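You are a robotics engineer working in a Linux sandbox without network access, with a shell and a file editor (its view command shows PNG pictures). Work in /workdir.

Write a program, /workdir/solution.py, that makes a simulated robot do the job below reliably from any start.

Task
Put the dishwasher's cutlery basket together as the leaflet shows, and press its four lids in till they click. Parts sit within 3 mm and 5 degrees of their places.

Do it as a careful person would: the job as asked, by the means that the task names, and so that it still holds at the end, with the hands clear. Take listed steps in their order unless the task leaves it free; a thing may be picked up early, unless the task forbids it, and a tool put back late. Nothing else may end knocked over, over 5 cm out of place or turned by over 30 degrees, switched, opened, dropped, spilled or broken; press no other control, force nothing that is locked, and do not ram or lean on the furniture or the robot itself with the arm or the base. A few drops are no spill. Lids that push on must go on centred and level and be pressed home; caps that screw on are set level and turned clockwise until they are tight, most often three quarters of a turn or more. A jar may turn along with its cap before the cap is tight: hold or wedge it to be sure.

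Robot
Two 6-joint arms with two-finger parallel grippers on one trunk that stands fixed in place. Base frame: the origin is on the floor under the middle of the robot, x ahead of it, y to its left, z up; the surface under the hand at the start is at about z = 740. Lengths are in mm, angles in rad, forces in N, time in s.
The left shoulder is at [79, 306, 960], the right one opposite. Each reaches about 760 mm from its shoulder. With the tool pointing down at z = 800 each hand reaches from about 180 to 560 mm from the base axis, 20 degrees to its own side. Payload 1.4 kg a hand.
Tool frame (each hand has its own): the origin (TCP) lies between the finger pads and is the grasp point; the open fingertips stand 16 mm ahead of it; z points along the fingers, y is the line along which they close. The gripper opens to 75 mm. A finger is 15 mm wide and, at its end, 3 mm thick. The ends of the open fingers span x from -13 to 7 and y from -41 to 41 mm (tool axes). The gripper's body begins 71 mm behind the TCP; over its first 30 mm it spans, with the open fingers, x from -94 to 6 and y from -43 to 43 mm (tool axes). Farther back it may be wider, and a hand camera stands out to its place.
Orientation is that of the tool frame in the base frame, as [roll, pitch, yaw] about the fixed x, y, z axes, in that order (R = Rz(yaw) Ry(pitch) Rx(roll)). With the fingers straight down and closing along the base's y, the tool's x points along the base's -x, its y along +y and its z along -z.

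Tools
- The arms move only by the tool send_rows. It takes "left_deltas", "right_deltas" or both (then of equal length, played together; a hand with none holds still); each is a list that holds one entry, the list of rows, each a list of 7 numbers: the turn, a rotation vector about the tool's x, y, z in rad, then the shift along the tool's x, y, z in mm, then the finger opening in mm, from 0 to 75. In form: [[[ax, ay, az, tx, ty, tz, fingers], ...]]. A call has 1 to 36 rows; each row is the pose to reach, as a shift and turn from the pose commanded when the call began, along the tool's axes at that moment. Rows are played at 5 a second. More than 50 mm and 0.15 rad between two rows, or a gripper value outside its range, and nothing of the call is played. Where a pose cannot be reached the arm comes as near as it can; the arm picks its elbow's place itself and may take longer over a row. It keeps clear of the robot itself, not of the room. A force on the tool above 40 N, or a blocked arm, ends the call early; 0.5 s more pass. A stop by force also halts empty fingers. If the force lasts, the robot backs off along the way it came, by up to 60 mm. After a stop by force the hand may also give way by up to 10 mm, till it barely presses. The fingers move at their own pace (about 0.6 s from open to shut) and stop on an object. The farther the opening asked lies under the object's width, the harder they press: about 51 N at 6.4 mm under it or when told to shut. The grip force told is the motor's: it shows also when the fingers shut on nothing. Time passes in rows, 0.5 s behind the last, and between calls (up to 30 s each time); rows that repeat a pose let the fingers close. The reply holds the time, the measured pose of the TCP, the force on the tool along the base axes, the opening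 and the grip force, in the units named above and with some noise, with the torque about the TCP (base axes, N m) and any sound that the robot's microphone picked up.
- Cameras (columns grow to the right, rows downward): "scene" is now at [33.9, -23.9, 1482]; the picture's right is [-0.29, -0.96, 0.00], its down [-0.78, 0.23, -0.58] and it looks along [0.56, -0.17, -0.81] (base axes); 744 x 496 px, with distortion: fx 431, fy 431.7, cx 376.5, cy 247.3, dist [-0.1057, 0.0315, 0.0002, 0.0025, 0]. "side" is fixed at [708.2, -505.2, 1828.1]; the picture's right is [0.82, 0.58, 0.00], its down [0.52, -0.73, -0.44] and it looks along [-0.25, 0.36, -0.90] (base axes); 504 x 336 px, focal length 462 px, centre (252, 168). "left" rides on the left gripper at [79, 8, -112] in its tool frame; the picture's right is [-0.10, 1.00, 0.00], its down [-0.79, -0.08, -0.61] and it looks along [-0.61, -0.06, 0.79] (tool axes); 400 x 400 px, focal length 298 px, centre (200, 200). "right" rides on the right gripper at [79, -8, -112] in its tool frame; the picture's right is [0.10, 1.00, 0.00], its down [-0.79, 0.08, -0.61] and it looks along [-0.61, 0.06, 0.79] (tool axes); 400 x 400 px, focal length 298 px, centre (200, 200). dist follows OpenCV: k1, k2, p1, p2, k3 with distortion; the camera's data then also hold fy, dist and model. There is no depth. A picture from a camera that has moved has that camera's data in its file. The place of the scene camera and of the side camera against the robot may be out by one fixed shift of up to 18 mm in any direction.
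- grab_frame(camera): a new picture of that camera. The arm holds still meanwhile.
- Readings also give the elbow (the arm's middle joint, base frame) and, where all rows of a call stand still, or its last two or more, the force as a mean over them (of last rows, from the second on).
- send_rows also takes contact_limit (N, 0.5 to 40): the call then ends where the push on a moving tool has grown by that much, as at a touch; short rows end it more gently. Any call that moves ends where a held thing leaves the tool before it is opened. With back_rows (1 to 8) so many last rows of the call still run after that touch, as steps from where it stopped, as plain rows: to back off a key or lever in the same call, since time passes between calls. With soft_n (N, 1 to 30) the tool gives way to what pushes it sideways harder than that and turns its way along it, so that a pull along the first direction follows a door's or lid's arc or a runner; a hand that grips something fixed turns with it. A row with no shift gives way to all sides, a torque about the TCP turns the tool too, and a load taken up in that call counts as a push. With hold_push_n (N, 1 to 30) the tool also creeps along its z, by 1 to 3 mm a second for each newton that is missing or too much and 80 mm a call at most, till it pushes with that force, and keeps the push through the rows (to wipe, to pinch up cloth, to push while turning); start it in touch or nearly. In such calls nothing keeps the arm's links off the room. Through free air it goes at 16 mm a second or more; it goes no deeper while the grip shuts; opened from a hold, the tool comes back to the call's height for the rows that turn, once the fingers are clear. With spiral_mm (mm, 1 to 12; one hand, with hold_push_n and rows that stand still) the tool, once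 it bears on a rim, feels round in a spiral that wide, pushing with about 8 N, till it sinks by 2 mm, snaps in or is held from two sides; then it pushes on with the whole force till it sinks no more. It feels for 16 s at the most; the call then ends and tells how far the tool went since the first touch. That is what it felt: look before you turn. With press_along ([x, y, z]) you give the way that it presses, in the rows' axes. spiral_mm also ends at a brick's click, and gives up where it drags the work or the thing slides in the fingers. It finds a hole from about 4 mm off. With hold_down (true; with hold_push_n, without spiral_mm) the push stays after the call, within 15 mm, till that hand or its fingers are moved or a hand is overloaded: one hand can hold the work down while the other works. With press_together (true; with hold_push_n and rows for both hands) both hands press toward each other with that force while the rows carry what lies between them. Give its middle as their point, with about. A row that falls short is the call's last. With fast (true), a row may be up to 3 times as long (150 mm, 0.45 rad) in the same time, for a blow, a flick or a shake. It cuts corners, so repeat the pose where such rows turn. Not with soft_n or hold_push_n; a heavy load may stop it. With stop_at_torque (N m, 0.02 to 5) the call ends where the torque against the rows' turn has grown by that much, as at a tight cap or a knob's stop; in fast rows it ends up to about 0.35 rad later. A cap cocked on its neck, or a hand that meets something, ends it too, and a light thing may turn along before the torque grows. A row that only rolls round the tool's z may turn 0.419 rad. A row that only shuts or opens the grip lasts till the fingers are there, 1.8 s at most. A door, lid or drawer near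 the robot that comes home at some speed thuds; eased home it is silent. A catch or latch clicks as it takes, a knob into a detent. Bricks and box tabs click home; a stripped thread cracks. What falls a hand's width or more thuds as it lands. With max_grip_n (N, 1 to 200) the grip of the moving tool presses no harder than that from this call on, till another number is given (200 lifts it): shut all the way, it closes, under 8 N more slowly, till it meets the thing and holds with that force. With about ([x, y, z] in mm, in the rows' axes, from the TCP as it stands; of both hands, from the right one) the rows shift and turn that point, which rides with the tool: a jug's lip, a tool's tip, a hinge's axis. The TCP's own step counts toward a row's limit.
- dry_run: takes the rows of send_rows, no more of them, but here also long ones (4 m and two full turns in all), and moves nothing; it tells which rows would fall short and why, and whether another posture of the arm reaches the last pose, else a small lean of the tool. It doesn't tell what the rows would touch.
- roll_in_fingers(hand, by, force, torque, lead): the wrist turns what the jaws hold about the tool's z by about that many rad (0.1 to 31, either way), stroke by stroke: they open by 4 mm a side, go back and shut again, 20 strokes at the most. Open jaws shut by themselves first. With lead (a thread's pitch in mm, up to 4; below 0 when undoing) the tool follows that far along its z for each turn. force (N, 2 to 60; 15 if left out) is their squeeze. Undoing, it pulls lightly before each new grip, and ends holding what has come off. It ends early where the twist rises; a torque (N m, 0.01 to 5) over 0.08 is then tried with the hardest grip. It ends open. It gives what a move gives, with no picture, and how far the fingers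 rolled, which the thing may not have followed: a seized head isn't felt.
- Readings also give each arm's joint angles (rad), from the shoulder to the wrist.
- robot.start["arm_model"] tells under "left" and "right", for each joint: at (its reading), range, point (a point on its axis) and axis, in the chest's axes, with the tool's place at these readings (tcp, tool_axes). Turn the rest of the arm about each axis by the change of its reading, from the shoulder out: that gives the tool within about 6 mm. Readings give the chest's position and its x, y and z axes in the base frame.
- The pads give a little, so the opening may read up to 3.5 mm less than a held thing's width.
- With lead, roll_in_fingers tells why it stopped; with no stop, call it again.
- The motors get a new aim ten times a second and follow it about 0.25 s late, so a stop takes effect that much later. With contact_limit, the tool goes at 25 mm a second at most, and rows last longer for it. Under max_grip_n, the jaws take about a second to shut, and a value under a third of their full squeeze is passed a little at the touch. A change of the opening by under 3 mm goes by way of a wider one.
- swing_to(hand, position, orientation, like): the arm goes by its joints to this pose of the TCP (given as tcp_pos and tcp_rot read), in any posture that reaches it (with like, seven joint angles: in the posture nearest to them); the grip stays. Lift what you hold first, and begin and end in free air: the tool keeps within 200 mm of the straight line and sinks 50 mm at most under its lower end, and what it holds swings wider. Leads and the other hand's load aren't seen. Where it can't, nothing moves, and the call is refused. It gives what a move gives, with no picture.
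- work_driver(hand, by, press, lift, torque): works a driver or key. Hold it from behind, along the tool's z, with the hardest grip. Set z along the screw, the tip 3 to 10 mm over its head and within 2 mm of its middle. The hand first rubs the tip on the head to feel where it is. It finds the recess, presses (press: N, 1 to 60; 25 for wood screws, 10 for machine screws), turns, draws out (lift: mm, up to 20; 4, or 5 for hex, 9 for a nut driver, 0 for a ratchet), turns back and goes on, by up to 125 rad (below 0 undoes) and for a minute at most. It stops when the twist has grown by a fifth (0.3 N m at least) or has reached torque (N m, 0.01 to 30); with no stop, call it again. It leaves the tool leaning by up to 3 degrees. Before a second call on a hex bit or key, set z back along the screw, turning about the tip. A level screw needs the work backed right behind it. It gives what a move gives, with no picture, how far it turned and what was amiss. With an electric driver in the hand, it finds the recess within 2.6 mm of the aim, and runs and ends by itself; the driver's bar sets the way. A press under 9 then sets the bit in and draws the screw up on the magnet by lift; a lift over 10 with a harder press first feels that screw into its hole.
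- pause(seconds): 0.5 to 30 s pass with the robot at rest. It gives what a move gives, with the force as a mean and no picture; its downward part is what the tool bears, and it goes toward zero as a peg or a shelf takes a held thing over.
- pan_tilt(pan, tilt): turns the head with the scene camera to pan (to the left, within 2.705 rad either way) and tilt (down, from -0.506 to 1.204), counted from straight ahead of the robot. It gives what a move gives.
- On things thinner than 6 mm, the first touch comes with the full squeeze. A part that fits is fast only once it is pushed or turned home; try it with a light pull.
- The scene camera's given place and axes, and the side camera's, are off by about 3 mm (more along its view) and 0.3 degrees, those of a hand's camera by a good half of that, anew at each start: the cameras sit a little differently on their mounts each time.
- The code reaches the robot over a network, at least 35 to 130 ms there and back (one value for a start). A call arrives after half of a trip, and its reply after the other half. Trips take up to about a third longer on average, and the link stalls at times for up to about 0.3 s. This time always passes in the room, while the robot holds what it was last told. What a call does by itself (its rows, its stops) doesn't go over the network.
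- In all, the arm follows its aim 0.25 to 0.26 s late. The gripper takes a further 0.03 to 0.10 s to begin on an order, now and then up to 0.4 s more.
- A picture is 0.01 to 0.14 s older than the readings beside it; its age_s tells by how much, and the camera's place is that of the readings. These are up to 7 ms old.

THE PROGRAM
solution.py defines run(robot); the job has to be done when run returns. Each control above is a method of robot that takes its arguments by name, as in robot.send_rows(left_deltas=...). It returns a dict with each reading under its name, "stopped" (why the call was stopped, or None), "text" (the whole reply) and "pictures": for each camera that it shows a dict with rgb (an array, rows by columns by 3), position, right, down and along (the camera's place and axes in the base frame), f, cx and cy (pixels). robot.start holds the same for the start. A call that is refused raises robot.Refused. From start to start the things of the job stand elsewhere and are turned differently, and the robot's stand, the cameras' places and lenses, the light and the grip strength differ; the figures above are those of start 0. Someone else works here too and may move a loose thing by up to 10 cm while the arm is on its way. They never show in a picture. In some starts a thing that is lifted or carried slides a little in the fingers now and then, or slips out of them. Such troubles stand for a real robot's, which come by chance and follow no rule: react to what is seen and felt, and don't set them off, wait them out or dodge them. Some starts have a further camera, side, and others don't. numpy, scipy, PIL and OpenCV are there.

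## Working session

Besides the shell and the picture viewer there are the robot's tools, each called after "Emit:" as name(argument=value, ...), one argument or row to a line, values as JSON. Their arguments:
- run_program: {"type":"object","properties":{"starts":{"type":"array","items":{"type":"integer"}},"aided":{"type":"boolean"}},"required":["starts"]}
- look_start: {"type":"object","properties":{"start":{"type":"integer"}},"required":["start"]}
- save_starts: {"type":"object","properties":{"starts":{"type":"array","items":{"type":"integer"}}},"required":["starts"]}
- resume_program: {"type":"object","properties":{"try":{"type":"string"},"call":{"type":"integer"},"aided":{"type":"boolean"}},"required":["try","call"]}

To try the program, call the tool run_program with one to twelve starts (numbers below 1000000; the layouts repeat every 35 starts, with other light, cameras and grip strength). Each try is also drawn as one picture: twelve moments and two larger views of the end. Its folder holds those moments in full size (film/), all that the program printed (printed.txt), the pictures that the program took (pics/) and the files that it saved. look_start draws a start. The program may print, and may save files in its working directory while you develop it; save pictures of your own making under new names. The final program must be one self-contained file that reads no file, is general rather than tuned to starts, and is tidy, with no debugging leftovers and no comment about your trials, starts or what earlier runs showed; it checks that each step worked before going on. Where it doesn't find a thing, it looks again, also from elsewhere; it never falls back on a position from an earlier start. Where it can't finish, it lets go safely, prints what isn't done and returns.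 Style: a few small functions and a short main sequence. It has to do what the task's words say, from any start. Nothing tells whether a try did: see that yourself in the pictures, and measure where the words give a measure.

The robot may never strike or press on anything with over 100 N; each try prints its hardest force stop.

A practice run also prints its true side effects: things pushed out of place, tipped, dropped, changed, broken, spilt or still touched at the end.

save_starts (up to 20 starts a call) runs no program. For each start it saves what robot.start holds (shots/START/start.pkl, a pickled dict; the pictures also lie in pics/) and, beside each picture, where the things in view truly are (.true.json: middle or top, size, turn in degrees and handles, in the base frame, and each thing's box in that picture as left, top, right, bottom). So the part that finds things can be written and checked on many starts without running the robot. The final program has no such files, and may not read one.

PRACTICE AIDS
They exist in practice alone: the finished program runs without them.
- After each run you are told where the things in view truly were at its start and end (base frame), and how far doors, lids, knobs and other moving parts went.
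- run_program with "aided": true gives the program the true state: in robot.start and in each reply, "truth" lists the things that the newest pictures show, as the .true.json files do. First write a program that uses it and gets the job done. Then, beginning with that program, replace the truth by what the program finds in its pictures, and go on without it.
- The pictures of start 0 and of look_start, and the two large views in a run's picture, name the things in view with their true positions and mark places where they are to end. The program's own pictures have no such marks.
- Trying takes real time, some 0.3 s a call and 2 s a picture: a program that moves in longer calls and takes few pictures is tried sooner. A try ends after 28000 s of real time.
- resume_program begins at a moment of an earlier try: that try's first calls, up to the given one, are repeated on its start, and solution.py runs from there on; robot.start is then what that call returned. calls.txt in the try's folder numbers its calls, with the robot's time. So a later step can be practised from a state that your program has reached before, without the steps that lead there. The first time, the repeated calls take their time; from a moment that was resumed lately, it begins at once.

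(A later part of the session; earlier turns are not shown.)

```bash
cd /workdir && cat src/a_geometry.py src/b_parts.py src/c_vision.py
```

```text
import collections
import contextlib
import functools
import itertools
import re

import cv2
import numpy as np
from scipy.linalg import block_diag
from scipy.ndimage import gaussian_filter1d, maximum_filter
from scipy.spatial.transform import Rotation

TABLE = 740.0
DEG = np.pi / 180


# ---------------------------------------------------------------- poses (4 x 4 matrices, singly or stacked)

def shift(x=0.0, y=0.0, z=0.0):
    T = np.tile(np.eye(4), np.broadcast(x, y, z).shape + (1, 1))
    T[..., 0, 3], T[..., 1, 3], T[..., 2, 3] = x, y, z
    return T


def turn(axis, angle):
    i, j = ('xyz'.index(axis) + 1) % 3, ('xyz'.index(axis) + 2) % 3
    T = np.tile(np.eye(4), np.shape(angle) + (1, 1))
    T[..., i, i], T[..., i, j], T[..., j, i], T[..., j, j] = np.cos(angle), -np.sin(angle), np.sin(angle), np.cos(angle)
    return T


def twist(x):
    T = shift(*np.moveaxis(np.asarray(x)[..., 3:], -1, 0))
    T[..., :3, :3] = Rotation.from_rotvec(np.asarray(x)[..., :3]).as_matrix()
    return T


def untwist(T):
    return np.concatenate([Rotation.from_matrix(T[..., :3, :3]).as_rotvec(), T[..., :3, 3]], -1)


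def inv(T):
    return np.linalg.inv(T)


def apply(T, points):
    return np.asarray(points, float) @ np.swapaxes(T[..., :3, :3], -1, -2) + (T[..., None, :3, 3] if T.ndim > 2 else T[:3, 3])


def upright(T):
    """The pose on the table that is nearest to T."""
    return shift(*T[:2, 3], TABLE) @ turn('z', np.arctan2(T[1, 0], T[0, 0]))


def downward(heading, lean):
    """Tool axes with the fingers down, the hand facing along heading and the tips leaning forward."""
    return turn('z', heading) @ turn('y', np.pi - np.asarray(lean))


# ---------------------------------------------------------------- arm kinematics

UPPER, FORE, CRANK, WRIST = 264.0, 252.2, 0.24, 74.0
FLANGE = shift(44, 0, 166.3)
STIFFNESS = np.array([80, 80, 80, 10, 10, 10])  # N m per rad
LOW, HIGH = np.array([-2.5, -1.53, 0.3, -1.536, -1.536, -2.059]), np.array([2.5, 2.06, 3.05, 1.536, 1.536, 2.059])


def forward(q):
    """Tool pose, seen from the shoulder, at joint angles q."""
    q = np.moveaxis(q, -1, 0)
    return (turn('z', q[0]) @ shift(x=20) @ turn('y', q[1]) @ shift(z=UPPER) @ turn('y', q[2] - CRANK) @ shift(z=FORE)
            @ turn('y', q[3] + CRANK) @ shift(z=WRIST) @ turn('x', q[4]) @ turn('z', q[5]) @ FLANGE)


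def backward(T):
    """Joint angles for a tool pose seen from the shoulder, and the room (rad) left to the nearest limit."""
    wrist = T @ inv(FLANGE)
    pan = np.arctan2(wrist[..., 1, 3], wrist[..., 0, 3])
    M = turn('z', -pan) @ wrist
    pitch = np.arctan2(M[..., 0, 2], M[..., 2, 2]) % (2 * np.pi)
    out, up = M[..., 0, 3] - 20 - WRIST * np.sin(pitch), M[..., 2, 3] - WRIST * np.cos(pitch)
    cosine = (out ** 2 + up ** 2 - UPPER ** 2 - FORE ** 2) / (2 * UPPER * FORE)
    bend = np.arccos(np.clip(cosine, -1, 1))
    lift = np.arctan2(out, up) - np.arctan2(FORE * np.sin(bend), UPPER + FORE * np.cos(bend))
    q = np.stack([pan, lift, bend + CRANK, pitch - lift - bend - CRANK, -np.arcsin(np.clip(M[..., 1, 2], -1, 1)),
                  np.arctan2(M[..., 1, 0], M[..., 1, 1])], -1)
    return q, np.minimum(np.minimum(q - LOW, HIGH - q).min(-1), 2 * (0.97 - cosine))


# ---------------------------------------------------------------- the parts, built of boxes about the middle of their underside

def box(x, y, z):
    return np.sort(np.array([x, y, z], float).T, axis=0)


def lattice(x, y, z, cells, bar=2.6, frame=4.0):
    whole, bars = box(x, y, z), []
    for axis in np.flatnonzero(cells):
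        lo, hi = whole[:, axis]
        middles = np.linspace(lo + frame, hi - frame, cells[axis] + 1)[1:-1]
        for span in [(lo, lo + frame), (hi - frame, hi)] + [(m - bar / 2, m + bar / 2) for m in middles]:
            bars.append(whole.copy())
            bars[-1][:, axis] = span
    return bars


def mirrored(boxes, *axes):
    for axis in axes:
        boxes = boxes + [np.sort(b * (1 - 2 * np.eye(3)[axis]), axis=0) for b in boxes]
    return boxes


def pinch(x, y, z, heading, leans):
    """Tool poses with the fingertips at a point of a part."""
    return shift(x, y, z) @ downward(heading * DEG, np.array(leans) * DEG) @ shift(z=-16)


def both_ways(poses):
    """Every part looks the same when turned half round."""
    return (np.asarray(poses)[..., None, :, :] @ turn('z', np.array([0, np.pi]))).reshape(-1, 4, 4)


class Kind:
    """Fine boxes for seeing, coarse ones for keeping clear, ways to hold it, and the seats that it offers."""

    def __init__(self, name, boxes, solids, grips=(), width=0.0, seats=()):
        self.name, self.boxes, self.solids, self.grips = name, boxes, solids, np.array(grips)
        self.width, self.seats = width, seats
        self.half = np.max(solids, (0, 1)) * (1, 1, 0)


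PLATE = (-1.5, 1.5)
DIVIDER = Kind('divider',
               lattice((-51.5, 51.5), PLATE, (0, 41), (10, 0, 3)) + mirrored(lattice((2.5, 51.5), PLATE, (41, 83), (4, 0, 4)), 0),
               [box((-51.5, 51.5), PLATE, (0, 83))], pinch(-24, 0, 66, 0, range(5, 31, 5)), 3)
HANDLE = Kind('handle',
              lattice((-97.5, 97.5), PLATE, (43, 92), (20, 0, 4)) + [box((-39, 39), (-4.5, 4.5), (122, 133.5))]
              + mirrored(lattice((2.5, 46.75), PLATE, (0, 43), (4, 0, 4)) + lattice((51.75, 97.5), PLATE, (0, 43), (4, 0, 4))
                         + [box((28, 36), PLATE, (92, 122))], 0),
              [box((-97.5, 97.5), PLATE, (0, 92)), box((-39, 39), (-5, 5), (92, 134))], pinch(-77, 0, 76, 0, (20, 25, 30)), 3)
LID = Kind('lid', lattice((-45.5, 45.5), (-24.4, 24.4), (0, 8), (6, 1, 0)) + [box((-3.25, 3.25), (-12, 12), (8, 22))]
           + mirrored([box((-45.5, 45.5), (5.45, 8.2), (1.4, 6.6))], 1),
           [box((-45.5, 45.5), (-24.5, 24.5), (0, 8)), box((-3.25, 3.25), (-12, 12), (8, 22))],
           [*pinch(0, 6, 11.5, 90, (5, 13, 21)), *pinch(0, -6, 11.5, 90, (22, 30))], 6.5)
RACK = Kind('rack', [box((-40, 40), (-62, 62), (0, 6))] + mirrored([box((-40, 40), y, (6, 22)) for y in ((2, 38), (42, 62))], 1),
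            [box((-40, 40), (-62, 62), (0, 22))], seats=[(DIVIDER, shift(0, y, 6)) for y in (-40, 0, 40)])
STAND = Kind('stand', [box((-80, 80), (-22, 22), (0, 6))] + mirrored([box((-80, 80), (2, 22), (6, 22))], 1),
             [box((-80, 80), (-22, 22), (0, 22))], seats=[(HANDLE, shift(z=6))])
BASKET = Kind('basket',
              lattice((-101, 101), (-55, 55), (0, 3), (24, 13, 0))
              + mirrored(lattice((-101, 101), (52.5, 55), (3, 83), (20, 0, 7)) + [box((-101, 101), (52.5, 55), (83, 95))], 1)
              + mirrored(lattice((98.5, 101), (-52.5, 52.5), (3, 83), (0, 10, 7)) + [box((98.5, 101), (-55, 55), (83, 95))], 0)
              + mirrored([box((2.1, 4.6), (48, 52.5), (3, 92)), box((44.65, 47.15), (48, 52.5), (3, 83)),
                          box((51.35, 53.85), (48, 52.5), (3, 83)), box((94, 98.5), (2.1, 4.6), (3, 83)),
                          box((4.6, 20), (48.5, 52.5), (82, 86)), box((94.5, 98.5), (20, 52.5), (82, 86))], 0, 1),
              mirrored([box((-101, 101), (52.5, 55), (0, 95)), box((98.5, 101), (-55, 55), (0, 95))], 0, 1),
              [grip for side in (-1, 1) for at in ((-74, side * 53.75, 83, 0), (side * 99.75, -14, 87, 90))
               for grip in pinch(*at, (10, 20, 30))], 2.5,
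              [(DIVIDER, shift(x, 0, 3) @ turn('z', np.pi / 2)) for x in (-49.25, 0, 49.25)] + [(HANDLE, shift(z=3))]
              + [(LID, shift(x, y, 87)) for x in (-51.5, 51.5) for y in (-27, 27)])


STEP, PIECE = 1.5, 20.0


class Shape:
    """A kind with some of its seats filled: its boxes, and points along their edges, grouped in short pieces."""

    def __init__(self, kind, filled):
        bodies = [(kind, np.eye(4))] + [kind.seats[i] for i in filled]
        self.boxes, self.solids = (np.vstack([np.sort(apply(T, getattr(k, name)), axis=1) for k, T in bodies]) for name in ('boxes', 'solids'))
        self.points = np.vstack([apply(T, edges(k)[0]) for k, T in bodies])
        self.tangent, self.u, self.v = np.concatenate([edges(k)[1] @ T[:3, :3].T for k, T in bodies], 1)
        self.piece = np.concatenate([edges(k)[2] * 9 + i for i, (k, _) in enumerate(bodies)])
        self.long = np.bincount(self.piece)[self.piece] * STEP > .88 * PIECE
        self.skin = np.vstack([edge_points(b, 8.0)[:, :3] for b in self.solids])


@functools.cache
def edges(kind):
    """Points on a kind's outer edges; the edge's direction and its faces' normals at each; the piece that it belongs to."""
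    rows = np.unique(np.vstack([edge_points(b, STEP) for b in kind.boxes]), axis=0)
    tangent, u, v = (np.eye(3)[(rows[:, 3].astype(int) + i) % 3] for i in range(3))
    u, v, keep = u * rows[:, 4:5], v * rows[:, 5:6], np.ones(len(rows), bool)
    for probe in rows[:, :3] + .1 * np.array([u + v, u - v, v - u]):
        for b in kind.boxes:
            keep &= ~((probe > b[0]) & (probe < b[1])).all(1)
    key = np.c_[np.where(tangent > 0, np.round(rows[:, :3] / PIECE), rows[:, :3]), rows[:, 3:]][keep]
    return rows[keep, :3], np.array([tangent, u, v])[:, keep], np.unique(key, axis=0, return_inverse=True)[1].ravel()


def edge_points(b, step):
    """Rows of x, y, z, the edge's axis and the outward signs of its two faces."""
    rows = []
    for axis, side_j, side_k in itertools.product(range(3), (0, 1), (0, 1)):
        j, k = (axis + 1) % 3, (axis + 2) % 3
        ticks = (np.arange(np.ceil(b[0, axis] / step - .3), np.floor(b[1, axis] / step - .7) + 1) + .5) * step
        rows.append(np.tile([0., 0, 0, axis, 2 * side_j - 1, 2 * side_k - 1], (len(ticks), 1)))
        rows[-1][:, axis], rows[-1][:, j], rows[-1][:, k] = ticks, b[side_j, j], b[side_k, k]
    return np.vstack(rows)


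@functools.cache
def shape_of(kind, filled=frozenset()):
    return Shape(kind, filled)


def finger(opening, side):
    """Points on the four long edges of a finger, in the tool frame."""
    return np.array([(x, side * (opening / 2 + y), 16 - h) for h in range(0, 76, 5) for x in (5, -3 - 1.1 * h) for y in (0, 3 + .3 * h)])


@functools.cache
def hand(opening):
    bodies = (box((-94, 6), (-43, 43), (-101, -71)), box((65, 108), (-25, 25), (-140, -106)), box((-84, -4), (-40, 40), (-200, -150)))
    return np.vstack([finger(opening, 1), finger(opening, -1)] + [edge_points(b, 14.0)[:, :3] for b in bodies])


def gap(points, boxes):
    """The least distance from a set of points (or from each of several sets) to some boxes."""
    points = points[..., None, :]
    return np.sqrt(((points - np.clip(points, boxes[:, 0], boxes[:, 1])) ** 2).sum(-1).min((-1, -2)))


# ---------------------------------------------------------------- seeing: the parts' edges are fitted to the hand cameras' pictures

def hidden(boxes, eye, points):
    slope = (1 / (points - eye + 1e-9)).astype(np.float32)
    corners = (boxes - eye).astype(np.float32)
    enter = np.zeros((len(points), len(boxes)), np.float32)
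    leave = np.ones_like(enter)
    for axis in range(3):
        a, b = np.outer(slope[:, axis], corners[:, 0, axis]), np.outer(slope[:, axis], corners[:, 1, axis])
        enter, leave = np.maximum(enter, np.minimum(a, b)), np.minimum(leave, np.maximum(a, b))
    return (enter < leave).any(1)


class View:
    """A hand camera's picture, with the arm's joint readings at that time. All poses here are in that hand's tool frame."""

    def __init__(self, picture, arm):
        self.rgb, self.arm, self.q, self.mount = picture['rgb'], arm, arm.q, arm.mount
        self.focal, self.centre = picture['f'], np.array([picture['cx'], picture['cy']]) - .5
        light = np.log(self.rgb.astype(np.float32) + 15)
        grey = cv2.GaussianBlur(light.mean(2), (0, 0), .6)
        tint = cv2.GaussianBlur(light[..., 0] - light[..., 2], (0, 0), .8) * 1.5
        slope = np.dstack([cv2.Sobel(plane, cv2.CV_32F, dx, 1 - dx, ksize=1) for plane in (grey, tint) for dx in (1, 0)])
        energy = cv2.GaussianBlur((slope ** 2).sum(2), (0, 0), 2.5)
        self.free = np.ones(grey.shape, np.uint8)
        self.free[int(self.project([[6, 0, -62]])[0, 1]):] = 0
        for side in (-1, 1):
            cv2.fillConvexPoly(self.free, cv2.convexHull(self.project(finger(arm.width, side)).astype(np.int32)), 0)
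        self.free = cv2.erode(self.free, np.ones((7, 7), np.uint8), borderValue=0)
        self.slope = slope / np.sqrt(energy + .03 ** 2)[..., None] * self.free[..., None]
        blue = cv2.morphologyEx(cv2.GaussianBlur(-tint, (0, 0), 1), cv2.MORPH_CLOSE, np.ones((13, 13), np.uint8))
        self.grey, self.busy = grey, np.clip(np.log(cv2.erode(energy, np.ones((7, 7), np.uint8)) / .11 ** 2 + 1e-9), -1, 1)
        self.blue = np.minimum(np.clip((blue - .2) / .15, -1, 1), 2 * cv2.GaussianBlur(self.busy, (0, 0), 3) + 1)

    def tool(self, x=None):
        return self.arm.pose(x, self.q)

    def relative(self, thing):
        """A thing's pose in this view, as a function of the belief."""
        return lambda x: inv(self.tool(x)) @ thing.pose(x)

    def share(self, thing):
        """How much of a thing lies within the picture."""
        return self.sees(apply(inv(self.tool()) @ thing.pose(), thing.shape.skin)).mean()

    def project(self, points):
        local = apply(inv(self.mount), points)
        return local[..., :2] / np.maximum(local[..., 2:], 1) * self.focal + self.centre

    def sees(self, points):
        pixel = np.clip(np.round(self.project(points)), 0, np.array(self.free.shape[::-1]) - 1).astype(int)
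        return self.free[pixel[..., 1], pixel[..., 0]] > 0

    def visible(self, shape, T, others=()):
        """Which edge points show, with other (shape, pose) pairs in the way."""
        eye = self.mount[:3, 3]
        to_eye = apply(inv(T), eye) - shape.points
        points = apply(T, shape.points + .05 * (shape.u + shape.v))
        shown = (((to_eye * shape.u).sum(1) > 0) | ((to_eye * shape.v).sum(1) > 0)) & self.sees(points)
        for body, place in [*others, (shape, T)]:
            local_eye, local = apply(inv(place), eye), apply(inv(place), points)
            behind = shown & hidden(np.array([[body.boxes.min((0, 1)), body.boxes.max((0, 1))]]), local_eye, local)
            shown[behind] = ~hidden(body.boxes, local_eye, local[behind])
        return np.flatnonzero(shown)

    def profiles(self, shape, T, shown, reach):
        """Per piece of edge: contrast against sideways offset, that offset's rate with the pose, and a weight."""
        shown = shown[np.argsort(shape.piece[shown], kind='stable')]
        points = shape.points[shown]
        pixel = self.project(apply(T, points))
        along = (self.project(apply(T, points + .1 * shape.tangent[shown])) - pixel) * 10 * STEP
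        length = np.linalg.norm(along, axis=1) + 1e-9
        normal = (along[:, ::-1] * [-1, 1] / length[:, None]).astype(np.float32)
        rate = ((self.project(apply(T @ twist(np.eye(6) * 1e-4), points)) - pixel) * normal).sum(2).T * 1e4
        offsets = np.arange(-reach, reach + .1, .5, dtype=np.float32)
        found = cv2.remap(self.slope, pixel[:, None].astype(np.float32) + offsets[:, None] * normal[:, None], None, cv2.INTER_LINEAR)
        across = found[..., 0::2] * normal[:, None, :1] + found[..., 1::2] * normal[:, None, 1:]
        starts = np.flatnonzero(np.diff(shape.piece[shown], prepend=-1))
        share = (length / np.repeat(np.add.reduceat(length, starts), np.diff(starts, append=len(length)))).astype(np.float32)
        strength = np.minimum((np.add.reduceat(across * share[:, None, None], starts) ** 2).sum(2), 2)
        strength -= gaussian_filter1d(strength, 8, axis=1, mode='reflect')
        cell = tuple(np.clip(pixel[:, ::-1], 0, np.array(self.free.shape) - 1).astype(int).T)
        crowd = np.zeros(self.free.shape, np.float32)
        np.add.at(crowd, cell, length)
        weight = np.add.reduceat(length / np.maximum(cv2.GaussianBlur(crowd, (0, 0), 2)[cell] * 5, 1), starts) / 30
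        return strength, np.add.reduceat(rate * share[:, None], starts), weight


def climb(profiles, spread, start, x, blurs, keep):
    """Lets a swarm of pose changes x climb the edge profiles; gives the best distinct ones with their scores."""
    strength, rate, weight = profiles
    rate, weight = (rate @ spread).astype(np.float32), weight.astype(np.float32)
    reach, base = (strength.shape[1] - 1) / 4, np.arange(len(weight), dtype=np.int32) * strength.shape[1]

    def judge(x):
        at = np.clip(2 * (x.astype(np.float32) @ rate.T + reach), 0, 4 * reach - .01)
        index = at.astype(np.int32)
        at -= index
        index += base
        value = (smooth[index] * (1 - at) + smooth[index + 1] * at) @ weight - .5 * ((x + start) ** 2).sum(1)
        return value, ((slope[index] * (1 - at) + slope[index + 1] * at) * weight) @ rate - (x + start)

    for blur in blurs:
        smooth = gaussian_filter1d(strength, 2 * blur + .1, axis=1, mode='constant')
        slope = np.gradient(smooth, .5, axis=1)
        curve = np.abs(np.gradient(slope, .5, axis=1)).mean(1) @ weight / weight.sum()
        smooth, slope = smooth.ravel(), slope.ravel()
        solve, gain = inv((rate.T * weight) @ rate * curve + np.eye(6)), np.ones((len(x), 1))
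        score, uphill = judge(x)
        for _ in range(7):
            trial = x + gain * (uphill @ solve)
            new_score, new_uphill = judge(trial)
            better = (new_score > score)[:, None]
            x, uphill, gain = np.where(better, trial, x), np.where(better, new_uphill, uphill), gain * np.where(better, 1.5, .3)
            score = np.maximum(score, new_score)
        best = np.argsort(-score)[:max(len(x) // 2, keep)]
        x, score = x[best], score[best]
    picks = []
    for i in range(len(x)):
        if len(picks) < keep and (np.abs((x[picks] - x[i]) @ rate.T).mean(1) > .7).all():
            picks.append(i)
    return start + x[picks], score[picks]


def fingertip_offset(views):
    """By how many pixels the shut fingertips stand off their place in some views."""
    grey, shifts = np.max([view.grey for view in views], 0), np.mgrid[-12:12:.25, -12:12:.25].reshape(2, -1).T

    def light(out):
        outline = [(5.7, side * (1.5 + .2 * h + out), 16 - h) for side in (-1, 1) for h in range(1, 21)]
        outline += [(5.7 + out, y, 16 + out) for y in np.linspace(-1, 1, 12)]
        return cv2.remap(grey, (views[0].project(outline) + shifts[:, None]).astype(np.float32), None, cv2.INTER_CUBIC).sum(1)
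    return shifts[np.argmax(light(.4) - light(-.4))]


Fit = collections.namedtuple('Fit', 'pose score quality noise')


def fit(view, shape, guess, cov, others=(), seed=0):
    """The pose near guess (whose error has covariance cov) at which the shape's edges best match the picture."""
    spread, random, zero = np.linalg.cholesky(cov), np.random.default_rng(seed), np.zeros(6)

    def polish(x, shown, size, count):
        profiles = view.profiles(shape, guess @ twist(spread @ x), shown, 10)
        rate = profiles[1] @ spread
        steps = random.normal(size=(count, 6)) @ np.linalg.cholesky(inv(rate.T @ rate / len(rate) * 6 / size ** 2 + np.eye(6))).T
        steps[0] = 0
        xs, scores = climb(profiles, spread, x, steps, (.6, .3, 0), 1)
        return scores[0], xs[0], profiles

    shown, starts = view.visible(shape, guess, others), [zero]
    outline = shown[shape.long[shown]]
    if len(outline) > 20:
        scatter = np.median(np.linalg.norm(view.profiles(shape, guess, outline, 1)[1] @ spread, axis=1))
        profiles = view.profiles(shape, guess, outline, int(np.clip(3 * scatter + 5, 8, 60)))
        for blurs in ((3, 1.5, .7), (1.5, .7)):
            starts += list(climb(profiles, spread, zero, random.normal(size=(300, 6)), blurs, 3)[0])
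    if len(shown) > 20:
        x = max((polish(x, shown, 3, 60) for x in starts), key=lambda result: result[0])[1]
        shown = view.visible(shape, guess @ twist(spread @ x), others)
    if len(shown) <= 20:
        return Fit(guess, 0.0, 0.0, cov)
    score, x, (_, rate, weight) = polish(polish(x, shown, 3, 100)[1], shown, .5, 4)
    noise = inv((rate.T * weight) @ rate * min(1, 20 / weight.sum()) + inv(doubt(30, 100)))
    return Fit(guess @ twist(spread @ x), score, score / weight.sum(), noise)


def doubt(degrees, mm, about=(0, 0, 0)):
    """Covariance of a pose that may be turned (about a point) and shifted by so much along each axis."""
    spread = np.diag(np.r_[np.ones(3) * degrees * DEG, np.ones(3) * mm])
    spread[3:, :3] = np.cross(about, spread[:3, :3]).T
    return spread @ spread.T
```

```bash
cd /workdir && cat src/d_arm.py src/e_cell.py src/f_find.py
```

```text
# ---------------------------------------------------------------- what is believed about the arms' errors and the things' places

class Belief:
    """A Kalman filter over rows of six numbers: each corrects a pose or an arm's joint readings."""

    def __init__(self):
        self.x, self.cov = np.zeros((0, 6)), np.zeros((0, 0))

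    def add(self, cov):
        self.x, self.cov = np.vstack([self.x, np.zeros(6)]), block_diag(self.cov, cov)
        return len(self.x) - 1

    def loosen(self, row, cov, forget=False):
        span = slice(6 * row, 6 * row + 6)
        if forget:
            self.x[row] = self.cov[span] = self.cov[:, span] = 0
        self.cov[span, span] += cov

    def predict(self, model, x):
        nudged = x + np.eye(x.size).reshape(-1, *x.shape) * 1e-5
        return model(x), untwist(inv(model(x)) @ model(nudged)).T * 1e5

    def absorb(self, model, seen, noise):
        x = self.x
        for _ in range(3):
            pose, rate = self.predict(model, x)
            gain = self.cov @ rate.T @ inv(rate @ self.cov @ rate.T + noise)
            x = self.x + (gain @ (untwist(inv(pose) @ seen) + rate @ (x - self.x).ravel())).reshape(-1, 6)
        cov = self.cov - gain @ rate @ self.cov
        self.x, self.cov = x, (cov + cov.T) / 2


def resting(degrees, mm):
    """The doubt about a thing that stands level on the table."""
    return doubt([.05, .05, degrees], [mm, mm, .1])


class Thing:
    """A thing on the table."""

    def __init__(self, belief, kind, filled):
        self.belief, self.kind, self.filled = belief, kind, frozenset(filled)
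        self.origin, self.row = np.eye(4), belief.add(resting(10, 30))

    def put(self, place, cov):
        self.origin = place
        self.belief.loosen(self.row, cov, forget=True)

    def pose(self, x=None):
        return self.origin @ twist((self.belief.x if x is None else x)[..., self.row, :])

    @property
    def shape(self):
        return shape_of(self.kind, self.filled)


class Load:
    """A part in a hand. Its row of the belief tells how it has slid, in the tool frame."""

    def __init__(self, arm, part, grip):
        self.arm, self.part, self.kind, self.shape = arm, part, part.kind, shape_of(part.kind)
        self.origin, self.row, self.tries = inv(grip), arm.load_row, 0
        arm.belief.loosen(self.row, doubt([.4, 1, .4], [.7, .3, .7]), forget=True)

    def pose(self, x=None):
        return self.arm.pose(x) @ twist((self.arm.belief.x if x is None else x)[..., self.row, :]) @ self.origin

    @property
    def grip(self):
        return inv(self.pose()) @ self.arm.pose()


# ---------------------------------------------------------------- an arm

EMPTY = .9  # mm: fingers nearer together than this hold nothing


class Trouble(Exception):
    pass


def between(a, b, step=8.0):
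    """Poses on the straight way from a (left out) to b."""
    way = untwist(inv(a) @ b)
    count = int(max(np.linalg.norm(way[3:]) / step, np.linalg.norm(way[:3]) / step * 200)) + 1
    return a @ twist(np.outer(np.arange(1, count + 1) / count, way))


def apart(a, b):
    """The distance (mm) and the angle (degrees) between two poses."""
    cosine = ((a[..., :3, :3] * b[..., :3, :3]).sum((-1, -2)) - 1) / 2
    return np.linalg.norm((a - b)[..., :3, 3], axis=-1), np.arccos(np.clip(cosine, -1, 1)) / DEG


class Arm:
    def __init__(self, robot, belief, name, side):
        self.robot, self.belief, self.name, self.side = robot, belief, name, side
        self.shoulder = shift(*robot.start['chest position']) @ shift(60, 300 * side)
        self.rows = [belief.add(doubt(.1, 2)), belief.add(np.eye(6) * .035 ** 2), belief.add(doubt(.4, 2.5))]
        self.lag, self.bias = np.array([3.3, 12.5, 7, 5, 6.3, 5]) / 1000, np.array([0, -1, -3, 0, 0, 0]) / 1000
        self.opening, self.clicked, self.load, self.load_row = 75.0, False, None, belief.add(doubt(1, 1))
        self.read(robot.start)
        self.aim = self.q
        picture = robot.start['pictures'][name]
        self.mount = inv(self.shoulder @ forward(self.q)) @ shift(*picture['position'])
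        self.mount[:3, :3] = self.mount[:3, :3] @ Rotation.from_matrix(np.c_[picture['right'], picture['down'], picture['along']]).as_matrix()

    def read(self, reply):
        tool = shift(*reply[self.name + '_tcp_pos'])
        tool[:3, :3] = Rotation.from_euler('xyz', reply[self.name + '_tcp_rot']).as_matrix()
        self.reply, self.q, self.width = reply, backward(inv(self.shoulder) @ tool)[0], reply[self.name + '_grip_width']
        self.clicked |= bool(re.search('heard:.*(snap|click)', reply['text']))

    def pose(self, x=None, q=None):
        """Where the tool truly is at the joint readings q."""
        base, joints, tool = np.moveaxis((self.belief.x if x is None else x)[..., self.rows, :], -2, 0)
        return self.shoulder @ twist(base) @ forward((self.q if q is None else q) + joints) @ twist(tool)

    def solve(self, poses):
        base, joints, tool = self.belief.x[self.rows]
        q, room = backward(inv(self.shoulder @ twist(base)) @ poses @ inv(twist(tool)))
        return q - joints, room

    def send(self, aims):
        """Plays joint aims as rows; tells whether all of them were played."""
        poses = [self.shoulder @ forward(self.aim)]
        for pose in self.shoulder @ forward(aims):
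            mm, degrees = apart(poses[-1], pose)
            poses += list(between(poses[-1], pose, 25)) if mm > 48 or degrees > 8.4 else [pose]
        for first in range(0, len(poses) - 1, 36):
            deltas = untwist(inv(poses[first]) @ np.array(poses[first + 1:first + 37]))
            self.read(self.robot.send_rows(**{self.name + '_deltas': [[[*map(float, row), float(self.opening)] for row in deltas]]}))
            cut_short = bool(self.reply['stopped']) or 'out of reach' in self.reply['text']
            self.aim = self.q if cut_short else aims[-1]
            if self.load and self.width < EMPTY:
                raise Trouble(f'the {self.load.kind.name} slipped out of the {self.name} hand')
            if cut_short:
                return False
        return True

    def follow(self, path, push=None):
        """Follows joint angles, leading each joint by its friction. In free air that lead is learnt; in touch the load is pushed down (N)."""
        path = np.clip(np.vstack([path, path[-1]]), LOW + .03, HIGH - .03)
        self.belief.loosen(self.rows[1], np.eye(6) * (.0005 ** 2 + .004 ** 2 * np.abs(path[-1] - self.q).max()))
        if push:
            heights = (self.pose(q=self.q + np.eye(7, 6, -1) * 1e-5) @ inv(self.load.grip))[:, 2, 3]
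            path = path - (heights[1:] - heights[0]) * 100 * push / STIFFNESS
        steps = np.diff(np.vstack([self.q, path]), axis=0) / .002
        ways = np.array(list(itertools.accumulate(steps, lambda way, step: np.clip(way + step, -1, 1), initial=np.zeros(6)))[1:])
        before = self.q, self.aim  #DBG
        done = self.send(path + self.bias + self.lag * ways)
        JOINTS(self.name, *before, path, ways[-1], self.aim, self.q, push, self.load is not None)  #DBG
        if done and push is None:
            short = np.clip(path[-1] - self.q, -.01, .01) * np.abs(ways[-1])
            self.lag, self.bias = np.clip(self.lag + .1 * short * ways[-1], .002, .02), np.clip(self.bias + .1 * short, -.02, .02)
        return done

    def path(self, poses, step=8.0):
        """Joint angles along straight lines through some poses."""
        path, room = self.solve(np.vstack([between(a, b, step) for a, b in zip(poses, poses[1:])]))
        if room[-1] < 0:
            raise Trouble('a pose is out of reach')
        return path

    def line(self, *goals, step=8.0, push=None):
        return self.follow(self.path([self.pose(), *goals], step), push)

    def settle(self, goal, mm=1.0, step=8.0):
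        for _ in range(3):
            self.line(goal, step=step)
            if apart(self.pose(), goal)[0] < mm:
                break

    def rise(self, mm):
        """Straight up, as far as the arm reaches."""
        path, room = self.solve(between(self.pose(), shift(z=mm) @ self.pose(), 12))
        path = path[np.cumprod(room > .02) > 0]
        if len(path):
            self.follow(path)

    def fingers(self, opening):
        self.opening = opening
        self.send(np.array([self.aim] * 3))

    def align(self, views):
        """Corrects the camera's place on the hand by where the shut fingertips show."""
        self.mount[:3, 3] -= self.mount[:3, :2] @ fingertip_offset(views) * apply(inv(self.mount), (5.7, 0, 16))[2] / views[0].focal

    def look(self):
        return View(self.robot.grab_frame(camera=self.name)['pictures'][self.name], self)


# ---------------------------------------------------------------- the work cell: both arms and the things on the table

ROOM = np.array([box((-2000, 2000), (-2000, 2000), (0, TABLE)), box((-200, 155), (-500, 500), (0, 862))])
WHOLE_HAND = np.array([box((-100, 110), (-50, 50), (-260, 16))])
LIKENESS = {BASKET: .23, RACK: .4, STAND: .33, LID: .42, DIVIDER: .3, HANDLE: .3}


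class Cell:
    def __init__(self, robot):
        self.belief, self.things, self.area = Belief(), [], None
        self.arms = [Arm(robot, self.belief, 'left', 1), Arm(robot, self.belief, 'right', -1)]
        self.missing = [Thing(self.belief, *entry) for entry in [(BASKET, ()), (RACK, (0, 1, 2)), (STAND, (0,))] + [(LID, ())] * 4]

    def all(self, kind):
        return [thing for thing in self.things if thing.kind is kind]

    @property
    def basket(self):
        return self.all(BASKET)[0]

    def other(self, arm):
        return self.arms[1 - self.arms.index(arm)]

    def clearance(self, points, but=()):
        return np.min([gap(points, ROOM)] + [gap(apply(inv(t.pose()), points), t.shape.solids) for t in self.things if t not in but], 0)

    def travel(self, arm, *goals, roughly=False):
        """Goes by the joints to the first goal, in an arc high enough to clear everything, and straight on to the others."""
        goal, room = arm.solve(goals[0])
        if room < 0:
            raise Trouble('a pose is out of reach')
        other, length = self.other(arm), apart(arm.pose(), goals[0])[0]
        body = np.vstack([hand(arm.opening)] + ([apply(inv(arm.load.grip), arm.load.shape.skin)] if arm.load else []))
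        time = np.linspace(0, 1, int(max(np.abs(goal - arm.q).max() / .085, length / 30)) + 4)
        share, best = time ** 2 * (3 - 2 * time), (-np.inf, None)
        for arc in (0, .08, .16, .25, .35, .5):
            path = arm.q + np.outer(share, goal - arm.q) - np.outer(np.sin(np.pi * time), (0, arc, 0, 0, 0, 0))
            points = apply(arm.pose(q=path), body)
            gaps = np.minimum(self.clearance(points), gap(apply(inv(other.pose()), points), WHOLE_HAND))
            spare = (gaps - np.minimum(35, np.minimum(gaps[0] + .2 * length * share, gaps[-1] + .2 * length * (1 - share)))).min()
            best = max(best, (spare, path), key=lambda pair: pair[0])
            if spare > -3:
                break
        LOG('travel', arm.name, fmt(goals[0]), 'arc', arc, 'spare', round(best[0], 1))  #DBG
        if not arm.follow(np.vstack([best[1][1:]] + ([arm.path(goals, 15)] if goals[1:] else []))) and not roughly:
            raise Trouble(f'the {arm.name} arm was stopped on its way')

    def park(self, arm):
        home = shift(260, 400 * arm.side, 1000) @ downward(0, 0)
        if apart(arm.pose(), home)[0] > 60:
            self.travel(arm, home)

    def vantage(self, arm, point, distance, facing):
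        """An easy and free pose from which the camera sees a point past the fingers, if possible along a given line."""
        point, other = np.asarray(point, float), self.other(arm)
        ahead = np.arctan2(*(point - arm.shoulder[:3, 3])[1::-1])
        swing, lean, far = (grid.ravel() for grid in np.meshgrid(np.arange(-75, 76, 15), np.arange(-10, 46, 5), np.arange(.7, 1.25, .1)))
        ray = np.array([-.4, 0, .917])
        tools = shift(*point) @ downward(ahead + swing * DEG, lean * DEG) @ shift(*-(arm.mount[:3, 3] + np.outer(far * distance, ray)).T)
        room = arm.solve(tools)[1]
        merit = 2 * np.minimum(room, .2) - np.abs(far - 1) - np.abs(swing) / 400 - np.abs(lean - 10) / 150
        if facing is not None:
            merit += 1.5 * np.abs(tools[:, :3, :3] @ ray @ facing)
        for i in np.argsort(-merit):
            points = apply(tools[i], hand(arm.opening))
            if (room[i] > .05 and points[:, 2].min() > TABLE + 160 and self.clearance(points) > 45
                    and gap(apply(inv(other.pose()), points), WHOLE_HAND) > 60):
                return tools[i]

    def glance(self, arm, point, distance, facing=None):
        """A view of a point from a vantage; None if the arm has none."""
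        if not arm.load:
            arm.opening = 0.0
        tool = self.vantage(arm, point, distance, facing)
        if tool is not None:
            self.travel(arm, tool, roughly=True)
            return arm.look()

    def match(self, view, thing, seed=0):
        """Fits a thing where it is believed to be."""
        guess, rate = self.belief.predict(view.relative(thing), self.belief.x)
        bodies = self.things + [arm.load for arm in self.arms if arm.load]
        others = [(body.shape, inv(view.tool()) @ body.pose()) for body in bodies if body is not thing]
        found = fit(view, thing.shape, guess, 2 * rate @ self.belief.cov @ rate.T + doubt(.3, 1), others, seed)
        SHOW(self, view.arm, view, thing, found, view.relative(thing))  #DBG
        return found

    def see(self, view, thing, tries=1):
        """Corrects the belief by a view of a thing; tells whether the thing was there."""
        found = max((self.match(view, thing, seed) for seed in range(tries)), key=lambda found: found.score)
        far = apart(view.mount, found.pose)[0] > 330
        there = found.quality > LIKENESS[thing.kind] * (.7 if far else 1) and found.score > 8
        if there:
            self.belief.absorb(view.relative(thing), found.pose, found.noise + doubt(.1, .3))
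        return there

    def confirm(self, arm, thing):
        self.belief.loosen(thing.row, resting(.3, .7))
        view = arm.look()
        if not self.see(view, thing) and not self.see(view, thing, 4):
            self.lose(thing)
        return view

    def lose(self, thing):
        self.things.remove(thing)
        self.missing.append(thing)
        raise Trouble(f'the {thing.kind.name} is not where it was')


# ---------------------------------------------------------------- finding the things

BENCH = np.array([(150, -420), (720, 420)])
SWEEPS = [(310, 200), (400, 100), (550, 190), (520, 0)], [(260, 90), (400, 310), (600, 100), (470, 170)]
CELL = 4.0


def evidence(cell, views, kind, spots):
    """For spots on the table: how much the views show blue (for a lid) or an upright lattice there, from -1 to 1."""
    total, count = 0, 0
    for view in views:
        free, to_tool = view.free.astype(np.float32), inv(view.tool())
        for thing in cell.things:
            for solid in thing.shape.solids:
                corners = view.project(apply(to_tool @ thing.pose(), list(itertools.product(*solid.T))))
                cv2.fillConvexPoly(free, cv2.convexHull(corners.astype(np.int32)), 0)
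        cue = np.dstack([view.blue if kind is LID else view.busy, free])
        found = np.array([cv2.remap(cue, view.project(apply(to_tool, spots + (0, 0, z))).astype(np.float32), None, cv2.INTER_NEAREST)
                          for z in ((6,) if kind is LID else (30, 48, 66, 82))])
        weight = found[..., 1].mean(0)
        total, count = total + weight * np.where(found[..., 1] > 0, found[..., 0], 1).min(0), count + weight
    return total / (count + .3)


@functools.cache
def stencils(shape):
    """For a shape turned in steps of 6 degrees: weights that are positive on its walls and negative around it."""
    x, y = np.mgrid[-33:34, -33:34] * CELL
    level = 60 if shape.solids[..., 2].max() > 60 else 4
    solids = shape.solids[shape.solids[:, 1, 2] > level]
    points = apply(turn('z', -np.arange(0, 180, 6) * DEG), np.c_[x.ravel(), y.ravel(), np.full(x.size, level)])[..., None, :]
    on = gap(points, solids) < 2.5
    around = np.abs(gap(points, np.array([[solids.min((0, 1)), solids.max((0, 1))]])) - 16) < 6
    return (on / on.sum(1, keepdims=True) - .6 * around / around.sum(1, keepdims=True)).reshape(-1, *x.shape)


def candidates(cell, views, thing, area, count):
    """The likeliest places of a thing within an area."""
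    x, y = np.meshgrid(*(np.arange(*span, CELL) for span in area.T), indexing='ij')
    seen = evidence(cell, views, thing.kind, np.dstack([x, y, np.full(x.shape, TABLE)]))
    scores = np.array([cv2.filter2D(seen, -1, stencil, borderType=cv2.BORDER_CONSTANT) for stencil in stencils(thing.shape)])
    peaks = (scores == maximum_filter(scores, (5, 7, 7), mode=('wrap', 'nearest', 'nearest'))) & (scores > .35)
    for k, i, j in np.argwhere(peaks)[np.argsort(-scores[peaks])][:count]:
        LOG('cand', thing.kind.name, x[i, j], y[i, j], k * 6, scores[k, i, j].round(2))  #DBG
        yield shift(x[i, j], y[i, j], TABLE) @ turn('z', k * 6 * DEG)


def locate(cell, views, thing, area):
    """Searches some views for a thing whose place is unknown; tells whether it was found."""
    hits = []
    for place in list(candidates(cell, views, thing, area, 5 if thing.kind is LID else 8)):
        thing.put(place, resting(5, 7))
        nearest = sorted(views, key=lambda view: apart(view.tool(), place)[0] / 2000 - view.share(thing))
        fits = [(cell.match(view, thing), view) for view in nearest[:2] if view.share(thing) > .6]
        fits = [(found.score * found.quality, found, view) for found, view in fits if found.quality > .7 * LIKENESS[thing.kind]]
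        hits += [max(fits, key=lambda hit: hit[0])] if fits else []
    if hits:
        _, found, view = max(hits, key=lambda hit: hit[0])
        thing.put(upright(view.tool() @ found.pose), resting(10, 30))
        cell.belief.absorb(view.relative(thing), found.pose, found.noise + doubt(.3, 1))
        cell.missing.remove(thing)
        cell.things.append(thing)
        LOG('found', thing.kind.name, fmt(thing.pose()), round(found.score), round(found.quality, 2))  #DBG
    return bool(hits)


def study(cell, views, area):
    """Lets the known things in some views correct the belief, and searches each view for missing lids."""
    for view in views:
        cell.belief.loosen(view.arm.rows[1], np.eye(6) * .003 ** 2)
        for thing in cell.things:
            if view.share(thing) > .6:
                cell.see(view, thing, 3)
        all(locate(cell, [view], thing, area) for thing in list(cell.missing) if thing.kind is LID)


def survey(cell):
    """Looks where a lost thing was last seen, then over the whole bench and again from elsewhere, till everything is found."""
    views, rounds = [], [([[(x, y * arm.side) for x, y in sweep] for arm in cell.arms], BENCH) for sweep in SWEEPS]
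    if cell.area is not None:
        last = cell.missing[0].pose()[:2, 3]
        rounds.insert(0, ([[last, last + (-60, 60 * arm.side)] for arm in cell.arms], last + [[-150], [150]]))
    for points, area in rounds:
        for arm, aims in zip(cell.arms, points):
            if not arm.load:
                cell.park(cell.other(arm))
                fresh = [view for aim in aims if (view := cell.glance(arm, (*aim, TABLE), 400))]
                if len(fresh) > 2:
                    arm.align(fresh)
                views += fresh
                study(cell, fresh, area)
        for thing in [thing for thing in cell.missing if thing.kind is not LID]:
            if views and locate(cell, views, thing, area):
                for view in views:
                    if view.share(thing) > .6:
                        cell.see(view, thing)
        if not cell.missing:
            corners = np.vstack([footprint(thing.kind, thing.pose()) for thing in cell.things])[:, :2]
            cell.area = np.array([corners.min(0), corners.max(0)]) if cell.area is None else cell.area
            return
    raise Trouble(f'the {cell.missing[0].kind.name} was not found')
```

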